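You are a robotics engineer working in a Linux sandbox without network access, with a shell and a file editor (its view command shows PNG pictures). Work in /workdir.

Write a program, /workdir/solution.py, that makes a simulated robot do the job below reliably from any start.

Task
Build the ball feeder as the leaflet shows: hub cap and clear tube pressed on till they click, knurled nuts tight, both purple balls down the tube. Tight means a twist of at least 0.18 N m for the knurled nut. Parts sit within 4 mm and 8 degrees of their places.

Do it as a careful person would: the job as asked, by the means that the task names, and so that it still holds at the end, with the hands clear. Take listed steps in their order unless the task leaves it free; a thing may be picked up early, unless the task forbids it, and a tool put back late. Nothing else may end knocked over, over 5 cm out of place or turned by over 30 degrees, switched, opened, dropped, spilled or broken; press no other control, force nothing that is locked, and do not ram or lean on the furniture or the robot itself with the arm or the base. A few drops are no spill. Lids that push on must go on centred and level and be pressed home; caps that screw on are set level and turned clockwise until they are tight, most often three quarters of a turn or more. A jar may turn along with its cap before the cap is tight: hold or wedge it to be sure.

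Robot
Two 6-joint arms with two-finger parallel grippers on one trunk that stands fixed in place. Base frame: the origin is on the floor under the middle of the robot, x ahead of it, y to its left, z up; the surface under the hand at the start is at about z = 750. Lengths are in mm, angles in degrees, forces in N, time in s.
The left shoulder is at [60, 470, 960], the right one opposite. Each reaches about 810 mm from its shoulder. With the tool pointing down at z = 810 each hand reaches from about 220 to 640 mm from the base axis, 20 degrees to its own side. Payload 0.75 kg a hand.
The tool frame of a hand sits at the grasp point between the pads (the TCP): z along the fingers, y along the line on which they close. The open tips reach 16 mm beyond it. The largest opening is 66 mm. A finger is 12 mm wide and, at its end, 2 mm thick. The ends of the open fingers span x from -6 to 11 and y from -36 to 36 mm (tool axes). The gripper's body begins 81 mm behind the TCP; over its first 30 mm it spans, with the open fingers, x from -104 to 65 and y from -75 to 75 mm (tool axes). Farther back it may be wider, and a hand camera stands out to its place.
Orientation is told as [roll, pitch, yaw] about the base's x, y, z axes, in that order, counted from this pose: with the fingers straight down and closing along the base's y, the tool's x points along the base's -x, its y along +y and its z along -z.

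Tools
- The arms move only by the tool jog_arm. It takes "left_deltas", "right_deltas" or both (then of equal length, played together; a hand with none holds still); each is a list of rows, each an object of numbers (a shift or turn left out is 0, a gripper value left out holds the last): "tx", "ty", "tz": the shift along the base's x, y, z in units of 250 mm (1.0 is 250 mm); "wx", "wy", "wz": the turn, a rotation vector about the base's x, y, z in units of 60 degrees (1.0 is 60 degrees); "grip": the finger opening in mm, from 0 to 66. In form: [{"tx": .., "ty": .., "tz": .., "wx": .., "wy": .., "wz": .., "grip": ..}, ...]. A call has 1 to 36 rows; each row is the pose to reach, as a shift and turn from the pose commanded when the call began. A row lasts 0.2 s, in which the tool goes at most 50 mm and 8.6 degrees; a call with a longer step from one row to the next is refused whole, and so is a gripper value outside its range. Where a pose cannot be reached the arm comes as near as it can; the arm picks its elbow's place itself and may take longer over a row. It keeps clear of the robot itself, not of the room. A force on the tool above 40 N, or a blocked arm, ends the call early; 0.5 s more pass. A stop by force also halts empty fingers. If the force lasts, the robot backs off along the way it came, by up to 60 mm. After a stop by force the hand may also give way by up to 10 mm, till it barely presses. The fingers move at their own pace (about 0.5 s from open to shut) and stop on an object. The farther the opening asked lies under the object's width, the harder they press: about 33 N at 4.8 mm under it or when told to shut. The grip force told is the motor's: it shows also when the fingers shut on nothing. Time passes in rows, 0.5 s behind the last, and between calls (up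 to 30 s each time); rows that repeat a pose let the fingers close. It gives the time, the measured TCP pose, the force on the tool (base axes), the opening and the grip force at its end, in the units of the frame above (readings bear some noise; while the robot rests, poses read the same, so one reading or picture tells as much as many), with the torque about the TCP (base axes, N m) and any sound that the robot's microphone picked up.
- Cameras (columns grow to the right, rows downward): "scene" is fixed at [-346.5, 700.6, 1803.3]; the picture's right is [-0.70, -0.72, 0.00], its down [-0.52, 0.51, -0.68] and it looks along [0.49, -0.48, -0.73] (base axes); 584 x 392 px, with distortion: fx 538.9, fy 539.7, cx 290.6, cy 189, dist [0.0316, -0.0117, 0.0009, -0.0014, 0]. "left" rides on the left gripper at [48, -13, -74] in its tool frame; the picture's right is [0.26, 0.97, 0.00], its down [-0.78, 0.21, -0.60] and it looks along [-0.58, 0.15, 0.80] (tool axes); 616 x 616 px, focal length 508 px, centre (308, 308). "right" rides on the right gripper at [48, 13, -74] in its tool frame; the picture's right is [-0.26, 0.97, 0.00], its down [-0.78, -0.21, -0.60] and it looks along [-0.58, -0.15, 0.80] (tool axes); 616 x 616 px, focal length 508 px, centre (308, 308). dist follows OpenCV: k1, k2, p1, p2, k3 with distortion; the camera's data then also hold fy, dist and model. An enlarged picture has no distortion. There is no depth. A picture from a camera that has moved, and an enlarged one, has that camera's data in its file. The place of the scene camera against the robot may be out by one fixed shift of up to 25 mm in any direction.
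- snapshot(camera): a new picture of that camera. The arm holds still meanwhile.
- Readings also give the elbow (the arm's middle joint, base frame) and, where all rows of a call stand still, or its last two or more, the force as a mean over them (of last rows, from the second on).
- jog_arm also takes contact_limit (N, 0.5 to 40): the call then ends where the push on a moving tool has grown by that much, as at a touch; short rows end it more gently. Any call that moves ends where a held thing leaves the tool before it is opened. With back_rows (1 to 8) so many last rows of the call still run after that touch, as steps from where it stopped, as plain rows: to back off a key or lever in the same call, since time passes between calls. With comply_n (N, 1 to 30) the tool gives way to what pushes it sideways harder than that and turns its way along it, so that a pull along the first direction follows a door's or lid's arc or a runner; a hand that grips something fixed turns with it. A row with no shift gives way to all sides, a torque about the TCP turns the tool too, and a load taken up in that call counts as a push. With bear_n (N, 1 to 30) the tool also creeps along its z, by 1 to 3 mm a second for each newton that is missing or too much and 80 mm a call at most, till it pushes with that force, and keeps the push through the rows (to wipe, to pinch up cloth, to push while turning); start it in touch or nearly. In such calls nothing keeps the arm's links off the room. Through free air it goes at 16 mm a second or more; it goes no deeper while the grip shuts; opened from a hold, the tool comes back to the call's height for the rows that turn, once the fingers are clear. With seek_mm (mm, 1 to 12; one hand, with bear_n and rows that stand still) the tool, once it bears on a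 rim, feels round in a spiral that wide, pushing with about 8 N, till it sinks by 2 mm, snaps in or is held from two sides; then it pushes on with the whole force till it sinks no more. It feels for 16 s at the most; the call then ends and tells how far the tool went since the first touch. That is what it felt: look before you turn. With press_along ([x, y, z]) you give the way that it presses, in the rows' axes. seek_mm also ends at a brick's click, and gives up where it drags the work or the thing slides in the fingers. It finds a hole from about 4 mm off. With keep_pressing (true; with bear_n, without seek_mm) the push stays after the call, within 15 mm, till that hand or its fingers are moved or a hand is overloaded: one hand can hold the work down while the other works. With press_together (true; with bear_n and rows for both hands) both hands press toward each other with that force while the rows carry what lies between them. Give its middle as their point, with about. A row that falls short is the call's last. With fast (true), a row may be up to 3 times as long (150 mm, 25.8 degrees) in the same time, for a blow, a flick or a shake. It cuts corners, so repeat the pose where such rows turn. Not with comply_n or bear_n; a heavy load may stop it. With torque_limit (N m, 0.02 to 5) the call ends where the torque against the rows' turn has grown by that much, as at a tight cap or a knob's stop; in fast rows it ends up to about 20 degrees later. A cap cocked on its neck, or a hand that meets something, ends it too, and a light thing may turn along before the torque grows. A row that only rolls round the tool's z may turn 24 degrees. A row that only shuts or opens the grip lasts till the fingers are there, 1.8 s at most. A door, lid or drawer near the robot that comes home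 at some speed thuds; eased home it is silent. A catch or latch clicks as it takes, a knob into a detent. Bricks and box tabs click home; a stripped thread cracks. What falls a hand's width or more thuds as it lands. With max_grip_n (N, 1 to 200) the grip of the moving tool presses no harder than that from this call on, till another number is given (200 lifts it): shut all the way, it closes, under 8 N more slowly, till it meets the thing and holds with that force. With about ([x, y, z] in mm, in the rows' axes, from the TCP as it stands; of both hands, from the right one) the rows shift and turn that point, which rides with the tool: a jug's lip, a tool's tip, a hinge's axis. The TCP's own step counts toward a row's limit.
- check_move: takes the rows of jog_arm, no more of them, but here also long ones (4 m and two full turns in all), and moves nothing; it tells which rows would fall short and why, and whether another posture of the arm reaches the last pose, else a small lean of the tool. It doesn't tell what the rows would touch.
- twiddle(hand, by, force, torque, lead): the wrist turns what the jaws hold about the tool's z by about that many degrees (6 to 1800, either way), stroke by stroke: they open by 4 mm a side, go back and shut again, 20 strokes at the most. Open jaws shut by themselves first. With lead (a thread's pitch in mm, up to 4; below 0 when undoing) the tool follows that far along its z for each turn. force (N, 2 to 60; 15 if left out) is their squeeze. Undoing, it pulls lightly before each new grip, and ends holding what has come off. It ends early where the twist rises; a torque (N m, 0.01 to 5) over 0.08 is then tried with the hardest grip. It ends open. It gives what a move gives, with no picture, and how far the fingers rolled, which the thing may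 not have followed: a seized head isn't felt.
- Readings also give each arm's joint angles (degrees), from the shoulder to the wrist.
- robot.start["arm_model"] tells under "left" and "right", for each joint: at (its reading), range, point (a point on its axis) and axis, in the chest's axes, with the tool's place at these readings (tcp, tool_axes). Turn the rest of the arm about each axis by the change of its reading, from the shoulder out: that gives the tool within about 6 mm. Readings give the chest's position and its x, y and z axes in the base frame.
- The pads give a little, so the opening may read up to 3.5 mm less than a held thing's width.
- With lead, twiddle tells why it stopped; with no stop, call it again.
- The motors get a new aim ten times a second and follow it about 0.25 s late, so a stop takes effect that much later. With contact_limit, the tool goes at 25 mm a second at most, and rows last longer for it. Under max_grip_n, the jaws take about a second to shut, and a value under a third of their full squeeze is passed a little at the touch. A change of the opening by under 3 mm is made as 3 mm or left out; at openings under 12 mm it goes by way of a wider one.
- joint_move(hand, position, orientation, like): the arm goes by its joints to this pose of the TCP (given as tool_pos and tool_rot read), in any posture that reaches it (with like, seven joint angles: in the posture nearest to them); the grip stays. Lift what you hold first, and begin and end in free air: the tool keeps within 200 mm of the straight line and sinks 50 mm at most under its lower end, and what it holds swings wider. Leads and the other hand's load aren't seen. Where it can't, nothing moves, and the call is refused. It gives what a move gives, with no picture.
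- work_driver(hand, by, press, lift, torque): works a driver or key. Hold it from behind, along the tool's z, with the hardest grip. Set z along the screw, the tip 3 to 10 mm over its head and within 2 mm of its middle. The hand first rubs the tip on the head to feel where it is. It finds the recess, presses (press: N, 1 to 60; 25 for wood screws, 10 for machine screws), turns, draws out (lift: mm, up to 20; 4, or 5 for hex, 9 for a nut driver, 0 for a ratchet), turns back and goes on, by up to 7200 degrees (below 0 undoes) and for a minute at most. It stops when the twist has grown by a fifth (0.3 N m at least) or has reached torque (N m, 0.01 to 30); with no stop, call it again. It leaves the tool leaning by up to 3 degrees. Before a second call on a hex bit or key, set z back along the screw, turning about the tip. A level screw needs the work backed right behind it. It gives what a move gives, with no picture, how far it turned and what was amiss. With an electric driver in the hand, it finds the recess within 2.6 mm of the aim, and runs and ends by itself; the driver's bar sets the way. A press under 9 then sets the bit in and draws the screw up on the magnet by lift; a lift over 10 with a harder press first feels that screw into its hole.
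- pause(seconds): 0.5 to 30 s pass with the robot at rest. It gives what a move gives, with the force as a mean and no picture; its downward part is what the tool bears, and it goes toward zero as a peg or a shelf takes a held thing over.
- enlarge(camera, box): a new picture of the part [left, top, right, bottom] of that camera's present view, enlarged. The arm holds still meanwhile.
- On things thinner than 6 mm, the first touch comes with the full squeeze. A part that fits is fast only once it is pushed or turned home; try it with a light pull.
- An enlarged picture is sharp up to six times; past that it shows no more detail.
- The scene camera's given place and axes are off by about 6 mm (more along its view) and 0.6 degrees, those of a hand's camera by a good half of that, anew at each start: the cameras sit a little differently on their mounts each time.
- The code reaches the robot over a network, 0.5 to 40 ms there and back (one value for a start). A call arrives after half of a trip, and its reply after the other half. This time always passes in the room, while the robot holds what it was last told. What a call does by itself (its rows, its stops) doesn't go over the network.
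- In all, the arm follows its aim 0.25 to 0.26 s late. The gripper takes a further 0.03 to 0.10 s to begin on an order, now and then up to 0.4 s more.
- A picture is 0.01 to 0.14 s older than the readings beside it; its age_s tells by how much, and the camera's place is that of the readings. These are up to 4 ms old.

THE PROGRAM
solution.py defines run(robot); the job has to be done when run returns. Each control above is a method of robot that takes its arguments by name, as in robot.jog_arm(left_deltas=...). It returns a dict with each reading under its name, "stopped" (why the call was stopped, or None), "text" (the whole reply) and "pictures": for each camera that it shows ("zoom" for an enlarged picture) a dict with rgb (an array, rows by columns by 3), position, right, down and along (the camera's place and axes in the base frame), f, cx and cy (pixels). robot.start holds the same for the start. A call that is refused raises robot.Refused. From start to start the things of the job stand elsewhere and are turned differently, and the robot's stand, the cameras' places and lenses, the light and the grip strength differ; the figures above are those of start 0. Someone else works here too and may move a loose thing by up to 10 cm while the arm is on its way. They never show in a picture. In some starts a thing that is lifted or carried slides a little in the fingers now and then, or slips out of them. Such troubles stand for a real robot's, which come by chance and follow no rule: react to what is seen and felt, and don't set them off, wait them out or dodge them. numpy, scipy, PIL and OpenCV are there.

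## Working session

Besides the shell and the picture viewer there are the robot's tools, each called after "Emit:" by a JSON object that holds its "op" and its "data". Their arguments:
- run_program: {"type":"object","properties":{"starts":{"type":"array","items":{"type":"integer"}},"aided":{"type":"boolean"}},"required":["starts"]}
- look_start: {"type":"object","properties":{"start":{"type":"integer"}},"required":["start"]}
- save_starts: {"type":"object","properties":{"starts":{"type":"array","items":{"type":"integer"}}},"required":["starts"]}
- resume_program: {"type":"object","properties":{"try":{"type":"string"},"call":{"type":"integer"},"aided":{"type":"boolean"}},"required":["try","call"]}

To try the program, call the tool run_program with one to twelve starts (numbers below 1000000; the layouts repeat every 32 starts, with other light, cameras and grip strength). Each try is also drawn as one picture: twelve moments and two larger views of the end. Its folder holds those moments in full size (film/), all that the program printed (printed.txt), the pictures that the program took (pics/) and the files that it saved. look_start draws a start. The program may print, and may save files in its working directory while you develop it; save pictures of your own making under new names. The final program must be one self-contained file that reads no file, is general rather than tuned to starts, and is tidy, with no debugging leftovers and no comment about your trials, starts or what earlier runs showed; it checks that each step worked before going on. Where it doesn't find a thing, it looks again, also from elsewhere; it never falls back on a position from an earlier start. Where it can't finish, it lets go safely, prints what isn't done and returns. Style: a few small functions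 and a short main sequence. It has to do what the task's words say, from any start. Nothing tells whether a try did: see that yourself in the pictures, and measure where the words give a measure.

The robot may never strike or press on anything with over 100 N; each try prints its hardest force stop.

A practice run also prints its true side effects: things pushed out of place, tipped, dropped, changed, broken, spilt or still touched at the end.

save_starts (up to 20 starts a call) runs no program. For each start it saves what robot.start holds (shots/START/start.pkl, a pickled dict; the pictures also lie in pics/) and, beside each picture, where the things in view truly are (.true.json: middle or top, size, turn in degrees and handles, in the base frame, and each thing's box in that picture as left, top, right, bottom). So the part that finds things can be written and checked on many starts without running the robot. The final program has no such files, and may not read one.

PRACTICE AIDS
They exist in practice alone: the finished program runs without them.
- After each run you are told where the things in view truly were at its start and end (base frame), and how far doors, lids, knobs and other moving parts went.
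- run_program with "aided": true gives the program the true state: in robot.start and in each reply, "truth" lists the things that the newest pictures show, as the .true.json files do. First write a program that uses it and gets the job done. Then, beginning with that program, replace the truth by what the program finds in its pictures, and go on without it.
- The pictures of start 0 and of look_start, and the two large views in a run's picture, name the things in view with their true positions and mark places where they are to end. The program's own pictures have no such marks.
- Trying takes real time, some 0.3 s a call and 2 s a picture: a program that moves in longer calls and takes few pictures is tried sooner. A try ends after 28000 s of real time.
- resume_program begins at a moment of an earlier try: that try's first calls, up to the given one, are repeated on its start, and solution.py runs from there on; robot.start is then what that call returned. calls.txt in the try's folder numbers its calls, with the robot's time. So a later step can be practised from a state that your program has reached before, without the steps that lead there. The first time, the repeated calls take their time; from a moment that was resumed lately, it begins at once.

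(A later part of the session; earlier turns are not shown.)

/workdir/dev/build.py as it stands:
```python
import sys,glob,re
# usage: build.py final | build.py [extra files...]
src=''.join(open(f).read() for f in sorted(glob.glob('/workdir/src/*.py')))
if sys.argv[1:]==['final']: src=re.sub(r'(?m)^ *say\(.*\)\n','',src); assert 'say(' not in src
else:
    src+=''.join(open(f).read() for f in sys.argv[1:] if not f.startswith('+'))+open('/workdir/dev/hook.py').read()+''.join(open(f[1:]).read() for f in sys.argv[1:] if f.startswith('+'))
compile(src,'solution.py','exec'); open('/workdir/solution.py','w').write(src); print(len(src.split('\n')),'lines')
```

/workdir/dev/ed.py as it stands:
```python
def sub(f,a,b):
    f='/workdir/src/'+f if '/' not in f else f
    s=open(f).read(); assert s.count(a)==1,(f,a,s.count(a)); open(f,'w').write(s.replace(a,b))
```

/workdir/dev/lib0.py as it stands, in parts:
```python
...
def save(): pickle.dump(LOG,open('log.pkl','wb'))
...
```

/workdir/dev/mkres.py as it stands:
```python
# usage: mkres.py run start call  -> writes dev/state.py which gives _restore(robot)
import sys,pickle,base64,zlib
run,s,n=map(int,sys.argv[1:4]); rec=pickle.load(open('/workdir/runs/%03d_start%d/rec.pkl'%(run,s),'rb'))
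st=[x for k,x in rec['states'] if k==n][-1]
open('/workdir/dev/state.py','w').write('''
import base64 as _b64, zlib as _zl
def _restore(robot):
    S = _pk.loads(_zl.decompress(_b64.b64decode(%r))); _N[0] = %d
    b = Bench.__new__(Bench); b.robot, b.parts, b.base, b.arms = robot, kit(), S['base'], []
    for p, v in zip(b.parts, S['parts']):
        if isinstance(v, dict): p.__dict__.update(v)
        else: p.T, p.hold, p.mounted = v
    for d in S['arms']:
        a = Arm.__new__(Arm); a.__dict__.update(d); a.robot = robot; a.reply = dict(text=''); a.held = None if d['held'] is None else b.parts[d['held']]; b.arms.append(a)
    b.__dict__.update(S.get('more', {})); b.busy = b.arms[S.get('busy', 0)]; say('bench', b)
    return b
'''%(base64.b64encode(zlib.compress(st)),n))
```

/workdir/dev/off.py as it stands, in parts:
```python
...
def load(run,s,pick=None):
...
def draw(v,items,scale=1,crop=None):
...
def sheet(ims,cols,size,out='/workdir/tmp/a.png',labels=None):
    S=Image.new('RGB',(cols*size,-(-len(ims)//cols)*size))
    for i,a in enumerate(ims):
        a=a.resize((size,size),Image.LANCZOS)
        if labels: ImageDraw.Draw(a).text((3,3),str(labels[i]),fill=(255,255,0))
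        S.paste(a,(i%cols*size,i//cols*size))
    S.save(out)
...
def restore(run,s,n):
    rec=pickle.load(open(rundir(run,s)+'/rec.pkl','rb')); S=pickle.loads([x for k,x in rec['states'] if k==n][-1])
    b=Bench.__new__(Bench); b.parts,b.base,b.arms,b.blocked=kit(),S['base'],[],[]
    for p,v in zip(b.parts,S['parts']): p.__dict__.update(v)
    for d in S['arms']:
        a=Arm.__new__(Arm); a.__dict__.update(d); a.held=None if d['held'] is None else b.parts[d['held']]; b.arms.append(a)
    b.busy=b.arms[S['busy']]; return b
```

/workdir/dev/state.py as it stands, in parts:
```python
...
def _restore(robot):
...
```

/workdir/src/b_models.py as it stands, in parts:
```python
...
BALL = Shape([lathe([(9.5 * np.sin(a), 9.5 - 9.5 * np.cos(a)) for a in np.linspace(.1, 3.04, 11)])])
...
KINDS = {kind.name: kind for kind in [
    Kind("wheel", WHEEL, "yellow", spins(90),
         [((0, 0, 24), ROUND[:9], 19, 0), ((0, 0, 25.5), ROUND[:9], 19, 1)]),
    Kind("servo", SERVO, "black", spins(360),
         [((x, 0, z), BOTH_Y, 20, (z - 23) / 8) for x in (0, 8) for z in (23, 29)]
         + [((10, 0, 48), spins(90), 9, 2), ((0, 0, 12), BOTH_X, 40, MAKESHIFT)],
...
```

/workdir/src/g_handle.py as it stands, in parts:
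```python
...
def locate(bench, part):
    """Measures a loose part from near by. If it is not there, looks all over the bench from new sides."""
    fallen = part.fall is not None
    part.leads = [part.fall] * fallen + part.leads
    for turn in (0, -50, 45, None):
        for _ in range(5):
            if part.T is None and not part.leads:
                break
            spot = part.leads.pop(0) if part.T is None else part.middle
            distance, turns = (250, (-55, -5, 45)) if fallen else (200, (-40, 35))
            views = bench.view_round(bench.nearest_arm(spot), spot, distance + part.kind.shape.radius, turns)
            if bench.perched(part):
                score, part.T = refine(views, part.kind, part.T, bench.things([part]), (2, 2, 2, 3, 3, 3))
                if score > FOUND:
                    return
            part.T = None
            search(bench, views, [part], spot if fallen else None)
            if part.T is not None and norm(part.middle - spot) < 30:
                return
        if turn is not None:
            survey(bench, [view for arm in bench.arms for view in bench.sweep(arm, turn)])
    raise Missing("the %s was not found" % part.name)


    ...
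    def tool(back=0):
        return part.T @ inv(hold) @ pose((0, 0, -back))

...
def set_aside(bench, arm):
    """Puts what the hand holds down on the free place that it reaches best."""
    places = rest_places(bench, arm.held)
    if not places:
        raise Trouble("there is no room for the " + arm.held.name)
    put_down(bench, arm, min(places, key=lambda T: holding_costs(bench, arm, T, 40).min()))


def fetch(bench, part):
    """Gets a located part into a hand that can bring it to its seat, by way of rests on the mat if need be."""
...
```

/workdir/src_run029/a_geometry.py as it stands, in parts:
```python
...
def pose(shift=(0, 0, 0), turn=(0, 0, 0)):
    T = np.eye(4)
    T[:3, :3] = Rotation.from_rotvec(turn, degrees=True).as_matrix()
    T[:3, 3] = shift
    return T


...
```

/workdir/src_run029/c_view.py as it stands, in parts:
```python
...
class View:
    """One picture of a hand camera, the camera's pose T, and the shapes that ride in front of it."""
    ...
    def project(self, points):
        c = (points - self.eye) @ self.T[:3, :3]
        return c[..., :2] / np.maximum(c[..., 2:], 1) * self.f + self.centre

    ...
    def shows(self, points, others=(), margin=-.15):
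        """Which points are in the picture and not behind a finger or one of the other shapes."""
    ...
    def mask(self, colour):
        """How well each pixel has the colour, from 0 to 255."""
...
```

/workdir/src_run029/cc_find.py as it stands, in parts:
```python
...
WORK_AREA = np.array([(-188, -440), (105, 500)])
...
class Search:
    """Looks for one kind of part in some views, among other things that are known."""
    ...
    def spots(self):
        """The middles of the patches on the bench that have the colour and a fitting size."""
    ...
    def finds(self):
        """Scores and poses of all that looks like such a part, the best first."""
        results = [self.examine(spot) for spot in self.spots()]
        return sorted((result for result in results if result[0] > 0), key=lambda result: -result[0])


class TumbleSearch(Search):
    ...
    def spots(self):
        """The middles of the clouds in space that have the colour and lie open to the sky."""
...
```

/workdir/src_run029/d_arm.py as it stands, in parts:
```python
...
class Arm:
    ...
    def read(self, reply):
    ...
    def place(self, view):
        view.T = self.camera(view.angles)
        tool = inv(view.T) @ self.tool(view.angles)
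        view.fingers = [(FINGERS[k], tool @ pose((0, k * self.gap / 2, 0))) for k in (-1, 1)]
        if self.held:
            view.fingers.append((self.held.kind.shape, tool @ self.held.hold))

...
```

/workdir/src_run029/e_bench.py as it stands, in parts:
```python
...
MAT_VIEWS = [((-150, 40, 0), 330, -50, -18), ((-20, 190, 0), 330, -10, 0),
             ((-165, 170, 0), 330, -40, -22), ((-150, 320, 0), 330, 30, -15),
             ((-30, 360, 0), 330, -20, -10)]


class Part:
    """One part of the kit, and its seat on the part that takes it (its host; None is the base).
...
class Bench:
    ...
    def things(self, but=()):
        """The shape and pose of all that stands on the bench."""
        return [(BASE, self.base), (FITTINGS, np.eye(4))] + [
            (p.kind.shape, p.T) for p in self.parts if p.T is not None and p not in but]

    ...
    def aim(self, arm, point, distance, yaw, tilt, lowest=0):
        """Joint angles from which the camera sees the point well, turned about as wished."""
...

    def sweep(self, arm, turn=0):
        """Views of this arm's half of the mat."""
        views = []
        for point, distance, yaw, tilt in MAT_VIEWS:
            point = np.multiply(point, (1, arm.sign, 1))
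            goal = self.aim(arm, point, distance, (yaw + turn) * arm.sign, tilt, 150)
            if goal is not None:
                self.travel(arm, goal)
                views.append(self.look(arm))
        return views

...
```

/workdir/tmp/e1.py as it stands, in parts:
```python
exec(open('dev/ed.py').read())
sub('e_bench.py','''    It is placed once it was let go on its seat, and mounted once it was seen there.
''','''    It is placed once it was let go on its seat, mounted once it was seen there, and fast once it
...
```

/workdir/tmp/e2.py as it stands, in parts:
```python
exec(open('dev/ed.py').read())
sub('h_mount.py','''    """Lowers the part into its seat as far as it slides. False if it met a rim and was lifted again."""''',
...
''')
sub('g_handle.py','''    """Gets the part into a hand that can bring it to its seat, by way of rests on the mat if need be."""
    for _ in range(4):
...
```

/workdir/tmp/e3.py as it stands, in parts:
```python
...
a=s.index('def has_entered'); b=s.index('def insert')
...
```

```bash
cd /workdir; sed -n 1,52p src/cc_find.py; sed -n 78,233p src/cc_find.py
```

```text
# ---------------------------------------------------------------- finding the parts

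WORK_AREA = np.array([(-188, -440), (105, 500)])
FOUND, SUSPECT, CLEAR = .45, .22, .65  # scores of a fit


def floor_under(points, margin=0):
    """The height of the mat or the table under each point."""
    on_mat = ((points[..., :2] > MAT[0] - margin) & (points[..., :2] < MAT[1] + margin)).all(-1)
    return np.where(on_mat, 0, TABLE_LEVEL)


def elevation(points):
    """How near the points come to the mat or the table."""
    return (points[:, 2] - floor_under(points, 2)).min()


def resting(shape, turn, spot):
    """The pose of the shape, turned so, with its middle over the spot and lying on the bench."""
    T = pose(np.r_[spot[:2], 0]) @ turn @ pose(-shape.middle)
    return above(T, floor_under(np.asarray(spot)) - carry(T, shape.corners)[:, 2].min())


def patch(reach, step, heights=(0,)):
    """Shifts that cover a square."""
    steps = np.arange(-reach, reach + .01, step)
    return np.array([(x, y, z) for x in steps for y in steps for z in heights])


def best_views(views, shape, T, others, count):
    """The views that show most of the shape, and show it largest."""
    points = carry(T, shape.corners[::len(shape.corners) // 24 + 1])
    worth = [view.shows(points, others).mean() ** 3 / norm(points[0] - view.eye) for view in views]
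    return [views[i] for i in np.argsort(worth)[::-1][:count] if worth[i] >= .05 * max(worth)]


def climb(views, kind, T, others, steps=(3, 2.5, 2, 1.5)):
    """Shifts and turns the pose so that its silhouette parts the kind's colour from the rest."""
    turning = not kind.round or 10 < lean(T) < 170
    for step in steps:
        middle, options = carry(T, kind.shape.middle), []
        shifts = patch(2 * step, step * 2 / 3, np.arange(-2, 3) * step * .8)
        for angle in np.array([0, -1, 1] if turning else [0]) * 60 * step / kind.shape.radius:
            U = pose(middle) @ spin(angle) @ pose(-middle) @ T
            worth = agreement(views, kind, U, others, shifts, step) - .003 * np.abs(shifts[:, 2])
            options.append((worth.max(), pose(shifts[worth.argmax()]) @ U))
        T = max(options, key=lambda option: option[0])[1]
    return T


class Search:
    """Looks for one kind of part in some views, among other things that are known."""
    HEIGHTS = (0,)

    def __init__(self, views, kind, others):
        self.views, self.kind, self.others = views, kind, others
        self.votes = {view: self.vote(view) for view in views}
        inward = kind.shape.middle - kind.skin
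        self.points = (kind.skin + unit(inward + 1e-6))[::len(kind.skin) // 120 + 1]

    def vote(self, view):
        """For every third pixel 1 if it has the colour, -1 if not, 0 if it shows something known."""
        votes = colour_votes(view, self.kind.colour)
        uv = np.argwhere(votes > 0)[:, ::-1] * 3. + 1
        level = 0 if self.kind.colour in ("haze", "black", "brass") else 12
        ground = view.ground(uv, level)
        votes[votes > 0] *= view.shows(ground, self.others, 2) & (ground[:, 0] > WORK_AREA[0, 0] - level)
        return votes

    def support(self, views, points):
        """From -1 to 1: how much the views agree that these groups of points have the colour."""
        votes = np.array([sample(self.votes[view], (view.project(points) - 1) / 3, cv2.BORDER_CONSTANT)
                          for view in views])
        return votes.sum((0, -1)) / (np.abs(votes).sum((0, -1)) + .3 * points.shape[-2])

    def spots(self):
        """The middles of the patches on the bench that have the colour and a fitting size."""
        size = np.sort(self.kind.shape.high - self.kind.shape.low)
        x, y = np.meshgrid(*[np.arange(low, high, 4.) for low, high in WORK_AREA.T])
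        points = np.stack([x, y, 0 * x], -1)
        points[..., 2] = floor_under(points) + .6 * size[0]
        agreed = blur(self.support(self.views, points.reshape(-1, 1, 3)).reshape(x.shape), 1) > .15
        count, labels = cv2.connectedComponents(agreed.astype(np.uint8))
        patches = sorted((points[labels == k] for k in range(1, count)), key=len, reverse=True)
        return [p.mean(0) for p in patches if .15 < 16 * len(p) / size[1] / size[2] < 3][:8]

    def lay(self, turn, spot):
        return resting(self.kind.shape, turn, spot)

    def guesses(self, views, posture, spot):
        """The likeliest few poses in this posture near the spot."""
        kind, upright = self.kind, abs(posture[2, 2]) > .99
        shifts = patch(9 + kind.shape.radius // 8 * 3, 3, self.HEIGHTS)
        poses = [self.lay(spin(yaw) @ posture, spot)
                 for yaw in range(0, 360 // len(kind.symmetry) if upright else 360, 10)]
        worth = np.array([self.support(views, carry(T, self.points) + shifts[:, None]) for T in poses])
        best = worth.max(1)
        peaks = [i for i in np.argsort(-best) if best[i] >= max(best[i - 1], best[(i + 1) % len(best)])]
        return [climb(views, kind, pose(shifts[worth[i].argmax()]) @ poses[i], self.others)
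                for i in (range(len(poses)) if len(poses) < 10 else peaks[:3]) if best[i] > best.max() - .25]

    def examine(self, spot):
        """The best score and pose of such a part near the spot."""
        kind, results = self.kind, [(0, None)]
        views = best_views(self.views, kind.shape, self.lay(np.eye(4), spot), self.others, 4)
        for posture, chance in zip(kind.postures, kind.chances):
            for T in self.guesses(views, posture, spot):
                flat, tilted = (polish(views, kind, T, self.others, (5, 5, 4, a, a, 8)) for a in (.3, 6))
                score, T = tilted if tilted[0] > flat[0] + .05 else flat
                results.append((score * chance * self.likelihood(views, T), T))
        score, best = max(results, key=lambda result: result[0])
        for angle in range(0, 90, 10) if kind.name == "wheel" and score > SUSPECT else ():
            score, T = polish(views, kind, best @ spin(angle), self.others, (2, 2, 2, 4, 4, 8))
            results.append((score * self.likelihood(views, T), T))
        return max(results, key=lambda result: result[0])

    def likelihood(self, views, T):
        """Near 1 if the pose rests on something, runs into nothing, and has its marks in place."""
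        points = carry(T, self.kind.skin)
        body = (points + carry(T, self.kind.shape.middle)) / 2
        if body[:, 0].mean() < WORK_AREA[0, 0] or any(
                other.distance(carry(inv(U), body), 1) < -2 for other, U in self.others):
            return 0
        floors = floor_under(points)
        gaps = [shape.distance(carry(inv(U), points), 20) for shape, U in self.others]
        amiss = max(floors.min() - points[:, 2].min(), min((points[:, 2] - floors).min(), *gaps), 1.5) - 1.5
        seen = [sample(view.mask(colour), view.project(carry(T, [point])))[0] / 255
                for view in views for colour, point in self.kind.marks if view.shows(carry(T, [point]))[0]]
        return (.7 + .45 * np.mean(seen) if seen else 1) / (1 + (amiss / 6) ** 2)

    def finds(self):
        """Scores and poses of all that looks like such a part, the best first."""
        results = [self.examine(spot) for spot in self.spots()]
        return sorted((result for result in results if result[0] > 0), key=lambda result: -result[0])


class TumbleSearch(Search):
    """Looks near a point for a part that lies in any posture and at any height, as after a fall."""
    HEIGHTS = (-10, -5, 0, 5)
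    FLIPS = [pose(turn=180 * axis) for axis in np.eye(4)[:, :3]]

    def __init__(self, views, kind, others, point):
        super().__init__(views, kind, others)
        self.point, self.facets = point, kind.shape.facets(400)

    def vote(self, view):
        """Leaves out only those known things that have much the same colour."""
        votes, in_sight = colour_votes(view, self.kind.colour), view.unhidden()
        for thing in self.others:
            pixels = in_sight & ~view.unhidden(thing)
            if (votes[pixels] > 0).sum() > .4 * pixels.sum():
                votes[pixels] = np.minimum(votes[pixels], 0)
        return votes

    def spots(self):
        """The middles of the clouds in space that have the colour and lie open to the sky."""
        x, y, z = np.mgrid[-110:111:4, -110:111:4, -4:130:4]
        points = np.stack([x + self.point[0], y + self.point[1], z], -1)
        agreed = np.array([self.support(self.views, layer.reshape(-1, 1, 3)) > .6 for layer in points])
        agreed = agreed.reshape(x.shape) & (z > floor_under(points)) & (points[..., 0] < 90)
        for shape, T in self.others:
            local = carry(inv(T), points[agreed])
            agreed[agreed] = ~shape.hides(carry(inv(T), self.point + (0, 0, 9999)), local, 2)
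        labels, count = ndimage.label(agreed)
        clouds = [points[labels == k] for k in range(1, count + 1)]
        volume = np.prod(self.kind.shape.high - self.kind.shape.low)
        clouds = [cloud for cloud in clouds if .03 < 64 * len(cloud) / volume < 12]
        return [cloud.mean(0) for cloud in sorted(clouds, key=len, reverse=True)[:4]]

    def lay(self, turn, spot):
        return pose(spot) @ turn @ pose(-self.kind.shape.middle)

    def cover(self, turns, places):
        """For each pose, how much of the colour its silhouettes cover, less what they cover besides."""
        points, normals = self.facets[:, None] @ turns.inv().as_matrix()
        total = 0
        for view in self.views:
            uv = view.project(points + places[:, None])
            facing = np.abs(dot(normals, unit(places - view.eye)[:, None]))
            total += dot(sample(self.votes[view], (uv - 1) / 3, cv2.BORDER_CONSTANT), facing)
        return total

    def tumbled(self, spot):
        """The best of many random poses, each worked step by step into the colour, and its flips."""
        shape, random = self.kind.shape, np.random.default_rng(0)
        turns, places = Rotation.random(150, random), np.tile(spot, (150, 1))
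        best = np.full(150, -np.inf)
        for step in np.geomspace(.4, .015, 200):
            turned = Rotation.from_rotvec(random.normal(0, step, places.shape)) * turns
            shifted = places + random.normal(0, step * shape.radius / 2, places.shape)
            worth = self.cover(turned, shifted)
            better = worth >= best
            turns[better], places[better], best[better] = turned[better], shifted[better], worth[better]
            keep = np.argsort(-best)[:int(15 + 350 * step)]
            turns, places, best = turns[keep], places[keep], best[keep]
        centre = self.facets[0].mean(0)
        return [pose(places[k], turns[k].as_rotvec(degrees=True)) @ pose(centre) @ flip
                @ pose(-centre - shape.middle) for k in (0, 5, 12) for flip in self.FLIPS]

    def examine(self, spot):
        results = [super().examine(spot)]
        for T in self.tumbled(spot) if results[0][0] < CLEAR else ():
            for _ in range(2):
                score, T = polish(self.views, self.kind, T, self.others, (4, 4, 4, 12, 12, 12))
            results.append((score * (.95 - lean(T) / 2000) * self.likelihood(self.views, T), T))
        return max(results, key=lambda result: result[0])
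```

```bash
cd /workdir; export OMP_NUM_THREADS=1; sed -n 1,19p src/b_models.py; python3 - <<'E'
exec(open('dev/ed.py').read())
sub('cc_find.py','''WORK_AREA = np.array([(-188, -440), (105, 500)])
''','''WORK_AREA = np.array([(-188, -440), (105, 500)])
ROLLING_AREA = np.array([(-188, -620), (200, 700)])  # where a ball may have got to
''')
sub('cc_find.py','''        x, y = np.meshgrid(*[np.arange(low, high, 4.) for low, high in WORK_AREA.T])
''','''        area = ROLLING_AREA if self.kind.name == "ball" else WORK_AREA
        x, y = np.meshgrid(*[np.arange(low, high, 4.) for low, high in area.T])
''')
sub('e_bench.py','''             ((-30, 360, 0), 330, -20, -10)]
''','''             ((-30, 360, 0), 330, -20, -10)]
TABLE_VIEWS = [((100, 350, 0), 360, -10, 0), ((30, 560, 0), 360, 15, -10), ((-130, 480, 0), 330, 0, -25),
               ((-110, 640, 0), 330, 40, -15)]
''')
sub('e_bench.py','''    def sweep(self, arm, turn=0):
        """Views of this arm's half of the mat."""
        views = []
        for point, distance, yaw, tilt in MAT_VIEWS:''','''    def sweep(self, arm, turn=0, wide=False):
        """Views of this arm's half of the mat and, if wide, of the table round it."""
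        views = []
        for point, distance, yaw, tilt in MAT_VIEWS + TABLE_VIEWS * wide:''')
sub('g_handle.py','''bench.sweep(arm, turn)])''','''bench.sweep(arm, turn, wide=True)])''')
E
cat > dev/t48.py <<'E'
exec(open('/workdir/dev/off.py').read())
# coverage of the table by wide sweeps
ims=[]
for run,s,n in ((29,15,36),(29,10,36),(28,0,34),(29,13,36)):
    b=restore(run,s,n)
    x,y=np.meshgrid(np.arange(-188,200,6.),np.arange(-620,700,6.),indexing='ij'); P=np.stack([x,y,0*x+3],-1).reshape(-1,3)
    for turn in (0,-50,45):
        cover=np.zeros(len(P)); info=[]
        for arm in b.arms:
            arm.held=None; arm.gap=66
            for point,distance,yaw,tilt in MAT_VIEWS+TABLE_VIEWS:
                g=b.aim(arm,np.multiply(point,(1,arm.sign,1)),distance,(yaw+turn)*arm.sign,tilt,150)
                if g is None: info.append('None'); continue
                info.append('%.0f'%arm.tool(g)[2,3])
                v=View.__new__(View); v.f=508; v.centre=np.array([307.5,307.5]); v.size=np.array([616,616]); v.angles=g; arm.place(v)
                cover+=v.shows(P,b.things()[:2])&(norm(P-v.eye,axis=1)<520)
        print(s,turn,*info)
        im=np.clip(cover.reshape(x.shape)[::-1,::-1]*60+(cover.reshape(x.shape)[::-1,::-1]>0)*60,0,255).astype(np.uint8)
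        ims.append(cv2.resize(im,None,fx=2,fy=2,interpolation=0))
H=np.vstack([np.hstack([np.pad(a,3,constant_values=128) for a in ims[k:k+3]]) for k in range(0,len(ims),3)]); Image.fromarray(H).save('/workdir/tmp/a.png')
E
python3 dev/t48.py
```

```text
# ---------------------------------------------------------------- the kit and the gripper

POSTS = [(32, 62), (32, -62)]
MAT = np.array([(-175, -340), (75, 340)])
TABLE_LEVEL = -7
GRID = 20

SLAB = Shape([box(-62, 62, -80, 80, 0, 18, .5)])
BASE = Shape(
    [*SLAB.solids, box(-14, 14, 30.6, 41.7, 18, 43.5, .3), box(-14, 14, -19, -10.6, 18, 43.5, .3),
     box(-14, -10.7, -10.6, 30.6, 18, 25.5), box(10.7, 14, -10.6, 30.6, 18, 25.5),
     box(-58.5, 14.6, -54, -51.4, 18, 21), box(-58.5, 14.6, -22.8, -20.2, 18, 21),
     box(-58.5, -55.9, -54, -20.2, 18, 21), box(12, 14.6, -54, -20.2, 18, 21)]
    + [lathe([(8, 18), (8, 51)], *post) for post in POSTS]
    + [lathe([(3, 51), (3, 97.8), (1.8, 99)], *post, 16) for post in POSTS])
SERVO = Shape([box(-20, 20, -10, 10, 0, 36, 1), box(-27, 27, -9, 9, 26, 28.5, .2),
               lathe([(9, 36), (9, 39)], 10), box(5.5, 14.5, -4.5, 4.5, 39, 55, .4),
               lathe([(2.5, 55), (2.5, 74.8), (1.3, 76)], 10, 0, 16),
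15 0 232 232 243 243 241 259 270 241 243 244 232 243 243 241 260 271 242 243
15 -50 232 232 241 243 241 259 270 241 243 244 232 243 243 241 260 271 242 243
15 45 243 232 242 243 241 259 270 241 243 244 232 243 243 241 260 271 242 243
10 0 232 232 241 243 241 241 270 241 243 241 232 243 243 241 260 260 242 243
10 -50 215 232 241 243 241 241 270 241 243 244 232 243 243 241 260 260 242 243
10 45 215 232 243 243 241 241 270 241 243 244 232 243 243 241 260 260 242 243
0 0 243 232 243 243 241 260 270 241 243 241 232 243 243 241 260 271 242 243
0 -50 243 232 243 243 241 260 270 241 243 241 232 243 243 241 260 271 242 243
0 45 243 232 243 243 241 260 270 241 243 244 232 243 243 241 260 271 242 243
13 0 232 232 243 243 241 260 270 241 243 244 232 243 243 242 260 271 242 243
13 -50 232 232 243 243 241 260 270 241 243 244 232 243 243 242 260 271 242 243
13 45 232 232 242 243 241 260 270 241 243 244 232 243 243 242 260 271 242 243
```

View /workdir/tmp/a.png

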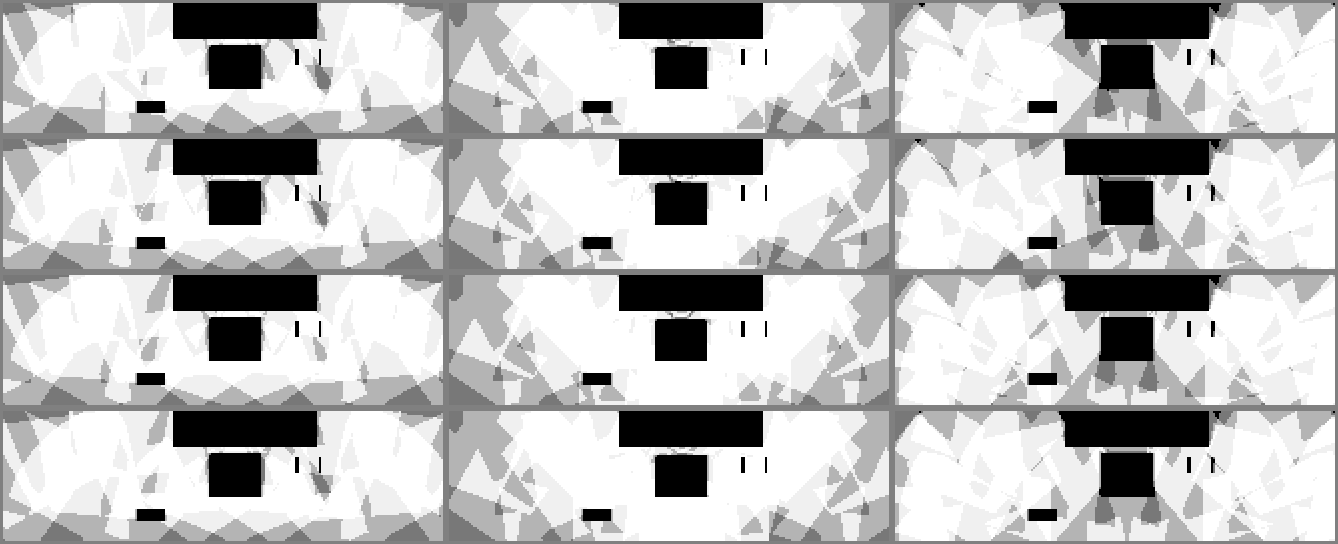

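```bash
cd /workdir; export OMP_NUM_THREADS=1; cat > dev/t49.py <<'E'
exec(open('/workdir/dev/off.py').read())
rec,V=load(29,15)
P=np.array([[-167.,477,2.5]]); ims=[];vs=[]
for v in V:
    if v.shows(P)[0]:
        uv=v.project(P)[0]; print(v.rec['n'],v.rec['side'],uv,norm(P[0]-v.eye), v.mask('purple')[int(uv[1])-8:int(uv[1])+8,int(uv[0])-8:int(uv[0])+8].mean()); ims.append(draw(v,[(BALL,pose(P[0]-(0,0,9.5)))],2,(P[0],60))); vs.append(v)
if ims: sheet(ims[:12],4,300)
b=restore(29,15,36)
vs=[v for v in V if v.rec['n']<=36]
S=Search(vs,KINDS['ball'],b.things(b.parts[-2:])); print(S.spots()); print([(s,T[:3,3]) for s,T in S.finds()])
E
python3 dev/t49.py
```

```text
105 right [537.3  543.86] 539.0197438714715 241.6796875
117 right [533.79 527.39] 539.4830367359048 239.6640625
151 right [536.96 544.17] 536.6326201565785 242.67578125
163 right [535.71 532.29] 537.4289479993188 240.4609375
175 right [530.27 545.84] 538.9611397584255 242.51953125
209 right [537.39 541.72] 536.7072775297481 243.859375
[array([-116.  ,  339.33,    6.68])]
[(np.float64(0.8786261467351989), array([-116.2 ,  339.09,    0.1 ]))]
```

```bash
cd /workdir; export OMP_NUM_THREADS=1; cat > dev/x_ball.py <<'E'

def _run(robot):
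    b = _restore(robot)
    for q in b.parts: q.fast = getattr(q, 'fast', False)
    for a in b.arms: a.read(robot.start); a.aimed = a.angles
    p = b.parts[-1]
    locate(b, p)
    b.parts[8].T = b.base @ pose((32, 0, 84))
    arm = fetch(b, p)
    set_aside(b, arm)
E
python3 dev/mkres.py 29 15 36; python3 dev/build.py +dev/state.py +dev/x_ball.py
```

```text
2184 lines
```

Emit:
{"op": "resume_program", "data": {"try": "029_start15", "call": 36, "aided": true}}

```text
start 15: the program ran to its end; ended at 128 s after 58 calls; force stops 0; side effects: none; picture: runs/034_start15/film.png
truly, at the start (base frame, mm): servo middle [393.0, 46.0, 795.0], turned 26.0 degrees; ball chute middle [283.0, 20.0, 771.0], turned 91.0 degrees; shelf plate middle [425.0, -360.0, 767.0], turned -90.0 degrees; pocket wheel middle [415.0, 139.0, 772.0], turned -111.0 degrees; tube bridge middle [257.0, -222.0, 774.0], turned -87.0 degrees; purple ball middle [274.0, 199.0, 766.0], turned 73.0 degrees; knurled nut middle [275.0, -107.0, 764.0], turned -122.0 degrees; knurled nut middle [376.0, -257.0, 764.0], turned -65.0 degrees; hub cap middle [216.0, -48.0, 764.0], turned -28.0 degrees; clear tube middle [256.0, -419.0, 770.0], turned 13.0 degrees; green work board middle [340.0, -140.0, 757.0], turned -90.0 degrees; feeder base middle [390.0, -140.0, 807.0], turned -90.0 degrees; ball feeder leaflet middle [572.0, -170.0, 883.0], turned -90.0 degrees; craft stick middle [495.0, -550.0, 751.0], turned -78.0 degrees
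truly, at the end (base frame, mm): servo middle [393.0, 46.0, 795.0], turned 26.0 degrees; ball chute middle [283.0, 20.0, 771.0], turned 91.0 degrees; shelf plate middle [425.0, -360.0, 767.0], turned -90.0 degrees; pocket wheel middle [415.0, 139.0, 772.0], turned -111.0 degrees; tube bridge middle [257.0, -222.0, 774.0], turned -87.0 degrees; purple ball middle [331.0, 131.0, 766.0], turned 65.0 degrees; purple ball middle [274.0, 199.0, 766.0], turned 73.0 degrees; knurled nut middle [275.0, -107.0, 764.0], turned -123.0 degrees; knurled nut middle [376.0, -257.0, 764.0], turned -65.0 degrees; hub cap middle [216.0, -48.0, 764.0], turned -28.0 degrees; clear tube middle [254.0, -416.0, 770.0], turned 126.0 degrees; ctrl key middle [565.0, 340.0, 854.0], slid to -0.0 (shut 0.0, open 2.0); fn key middle [577.0, 323.0, 854.0], slid to -0.0 (shut 0.0, open 2.0); alt key middle [589.0, 306.0, 854.0], slid to -0.0 (shut 0.0, open 2.0); carrying handle middle [627.0, 192.0, 793.0], turned to 0.0 degrees (shut 0.0, open 90.0); space key middle [625.0, 255.0, 854.0], slid to -0.0 (shut 0.0, open 2.0)
truly, parts that move: ctrl key slides from 0 (shut) to 2 (open) mm: -0 at the start, -0 to -0 on the way, -0 at the end; fn key slides from 0 (shut) to 2 (open) mm: -0 at the start, -0 to -0 on the way, -0 at the end; alt key slides from 0 (shut) to 2 (open) mm: -0 at the start, -0 to -0 on the way, -0 at the end; left shift key slides from 0 (shut) to 2 (open) mm: -0 at the start, -0 to -0 on the way, -0 at the end; Z key slides from 0 (shut) to 2 (open) mm: -0 at the start, -0 to -0 on the way, -0 at the end; X key slides from 0 (shut) to 2 (open) mm: -0 at the start, -0 to -0 on the way, -0 at the end; caps key slides from 0 (shut) to 2 (open) mm: -0 at the start, -0 to -0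 on the way, -0 at the end; tab key slides from 0 (shut) to 2 (open) mm: -0 at the start, -0 to -0 on the way, -0 at the end
```

```bash
cd /workdir; cut -c1-230 runs/034_start15/log.txt | head -70
```

```text
  39   53.5    look [ 0.01  0.25  0.26  0.04  0.01 -0.03]
  41   55.8    look [ 0.11  0.4  -0.21 -0.1   0.02 -0.04]
  43   57.6    look [ 0.34  0.45  0.25 -0.11  0.03 -0.03]
  45   60.1    look [-0.11 -1.14 -0.24  0.14  0.   -0.01]
  47   62.6    look [ 0.16  0.22  0.43 -0.11  0.08  0.04]
  49   64.2    look [-0.87  0.7   0.14  0.28 -0.13 -0.07]
  51   66.2    look None
  53   67.9    look [ 0.12 -0.32 -0.42 -0.05 -0.06  0.03]
  55   70.2    look None
  58   75.4    look [ 0.09  0.14 -0.03 -0.01 -0.02 -0.  ]
  60   77.7    look [-0.36 -0.16  0.04  0.08 -0.07  0.01]
  62   79.8    look [ 0.66  0.32  0.4  -0.03  0.07 -0.01]
  64   82.7    look [-0.55 -0.93 -0.35  0.17 -0.06  0.06]
  66   85.2    look [-0.61  0.9   0.22 -0.06 -0.06  0.01]
  68   86.7    look [ 0.09  0.24 -0.75 -0.06  0.01 -0.  ]
  70   88.8    look None
  72   90.6    look [ 0.12 -0.09  0.08 -0.02 -0.03 -0.04]
  74   92.9    look None
  74   92.9 search ball 0.73 [-167.   477.3   -4.1] 0 |
  77   99.8    look [-0.21 -0.01 -0.63 -0.03 -0.02 -0.05]
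  79  102.9    look None
  79  102.9 search ball 0.79 [-167.3  477.5   -6.3] 0 |
  79  102.9 plan ball cost 6.3 [('left', [0.0, 0.0, 7.5], 'tilts', [45, 45], array([ 32.,   0., 137.]))]
  81  108.8    look None
  81  108.8    track 0.66 [-0.04  0.07  0.06 -0.    0.   -0.03]
  83  110.7    look None
  83  110.7    track 0.70 [ 0.39  0.13  0.22  0.    0.01 -0.12]
  85  113.7    line_up 0.81 [-0.22  0.78 -0.5 ] [-0.17 -0.15  0.04]
  86  114.8    closed 17.2 28.8 moved [ 0.15 -0.08  0.86  0.03  0.   -0.08]
  89  120.5    look [-0.06  0.35 -0.82 -0.01 -0.1   0.09]
  89  120.5    hold 0.66 [-0.12  0.   -0.47 -0.    0.04  0.  ] gap 17.2
  89  120.5    other 0.68  0.05 0.45 [-0.14 -0.03 -0.43  3.5   0.02  0.19]
  89  120.5    other 0.46  0.12 0.45 [-5.79  0.01  5.73 -0.    0.04 -0.  ]
  90  122.3    lower [-0.14  0.39 12.86] led 0.0 [-1.6 -0.5  2. ]
  91  123.8    lower [-0.85 -0.23  0.42] led 2.4 [-3.   4.   7.5]
  94  128.5 cpu 4.543893409000001
```

```bash
cd /workdir; rm -rf src_run035; cp -r src src_run035; python3 dev/build.py
```

```text
2162 lines
```

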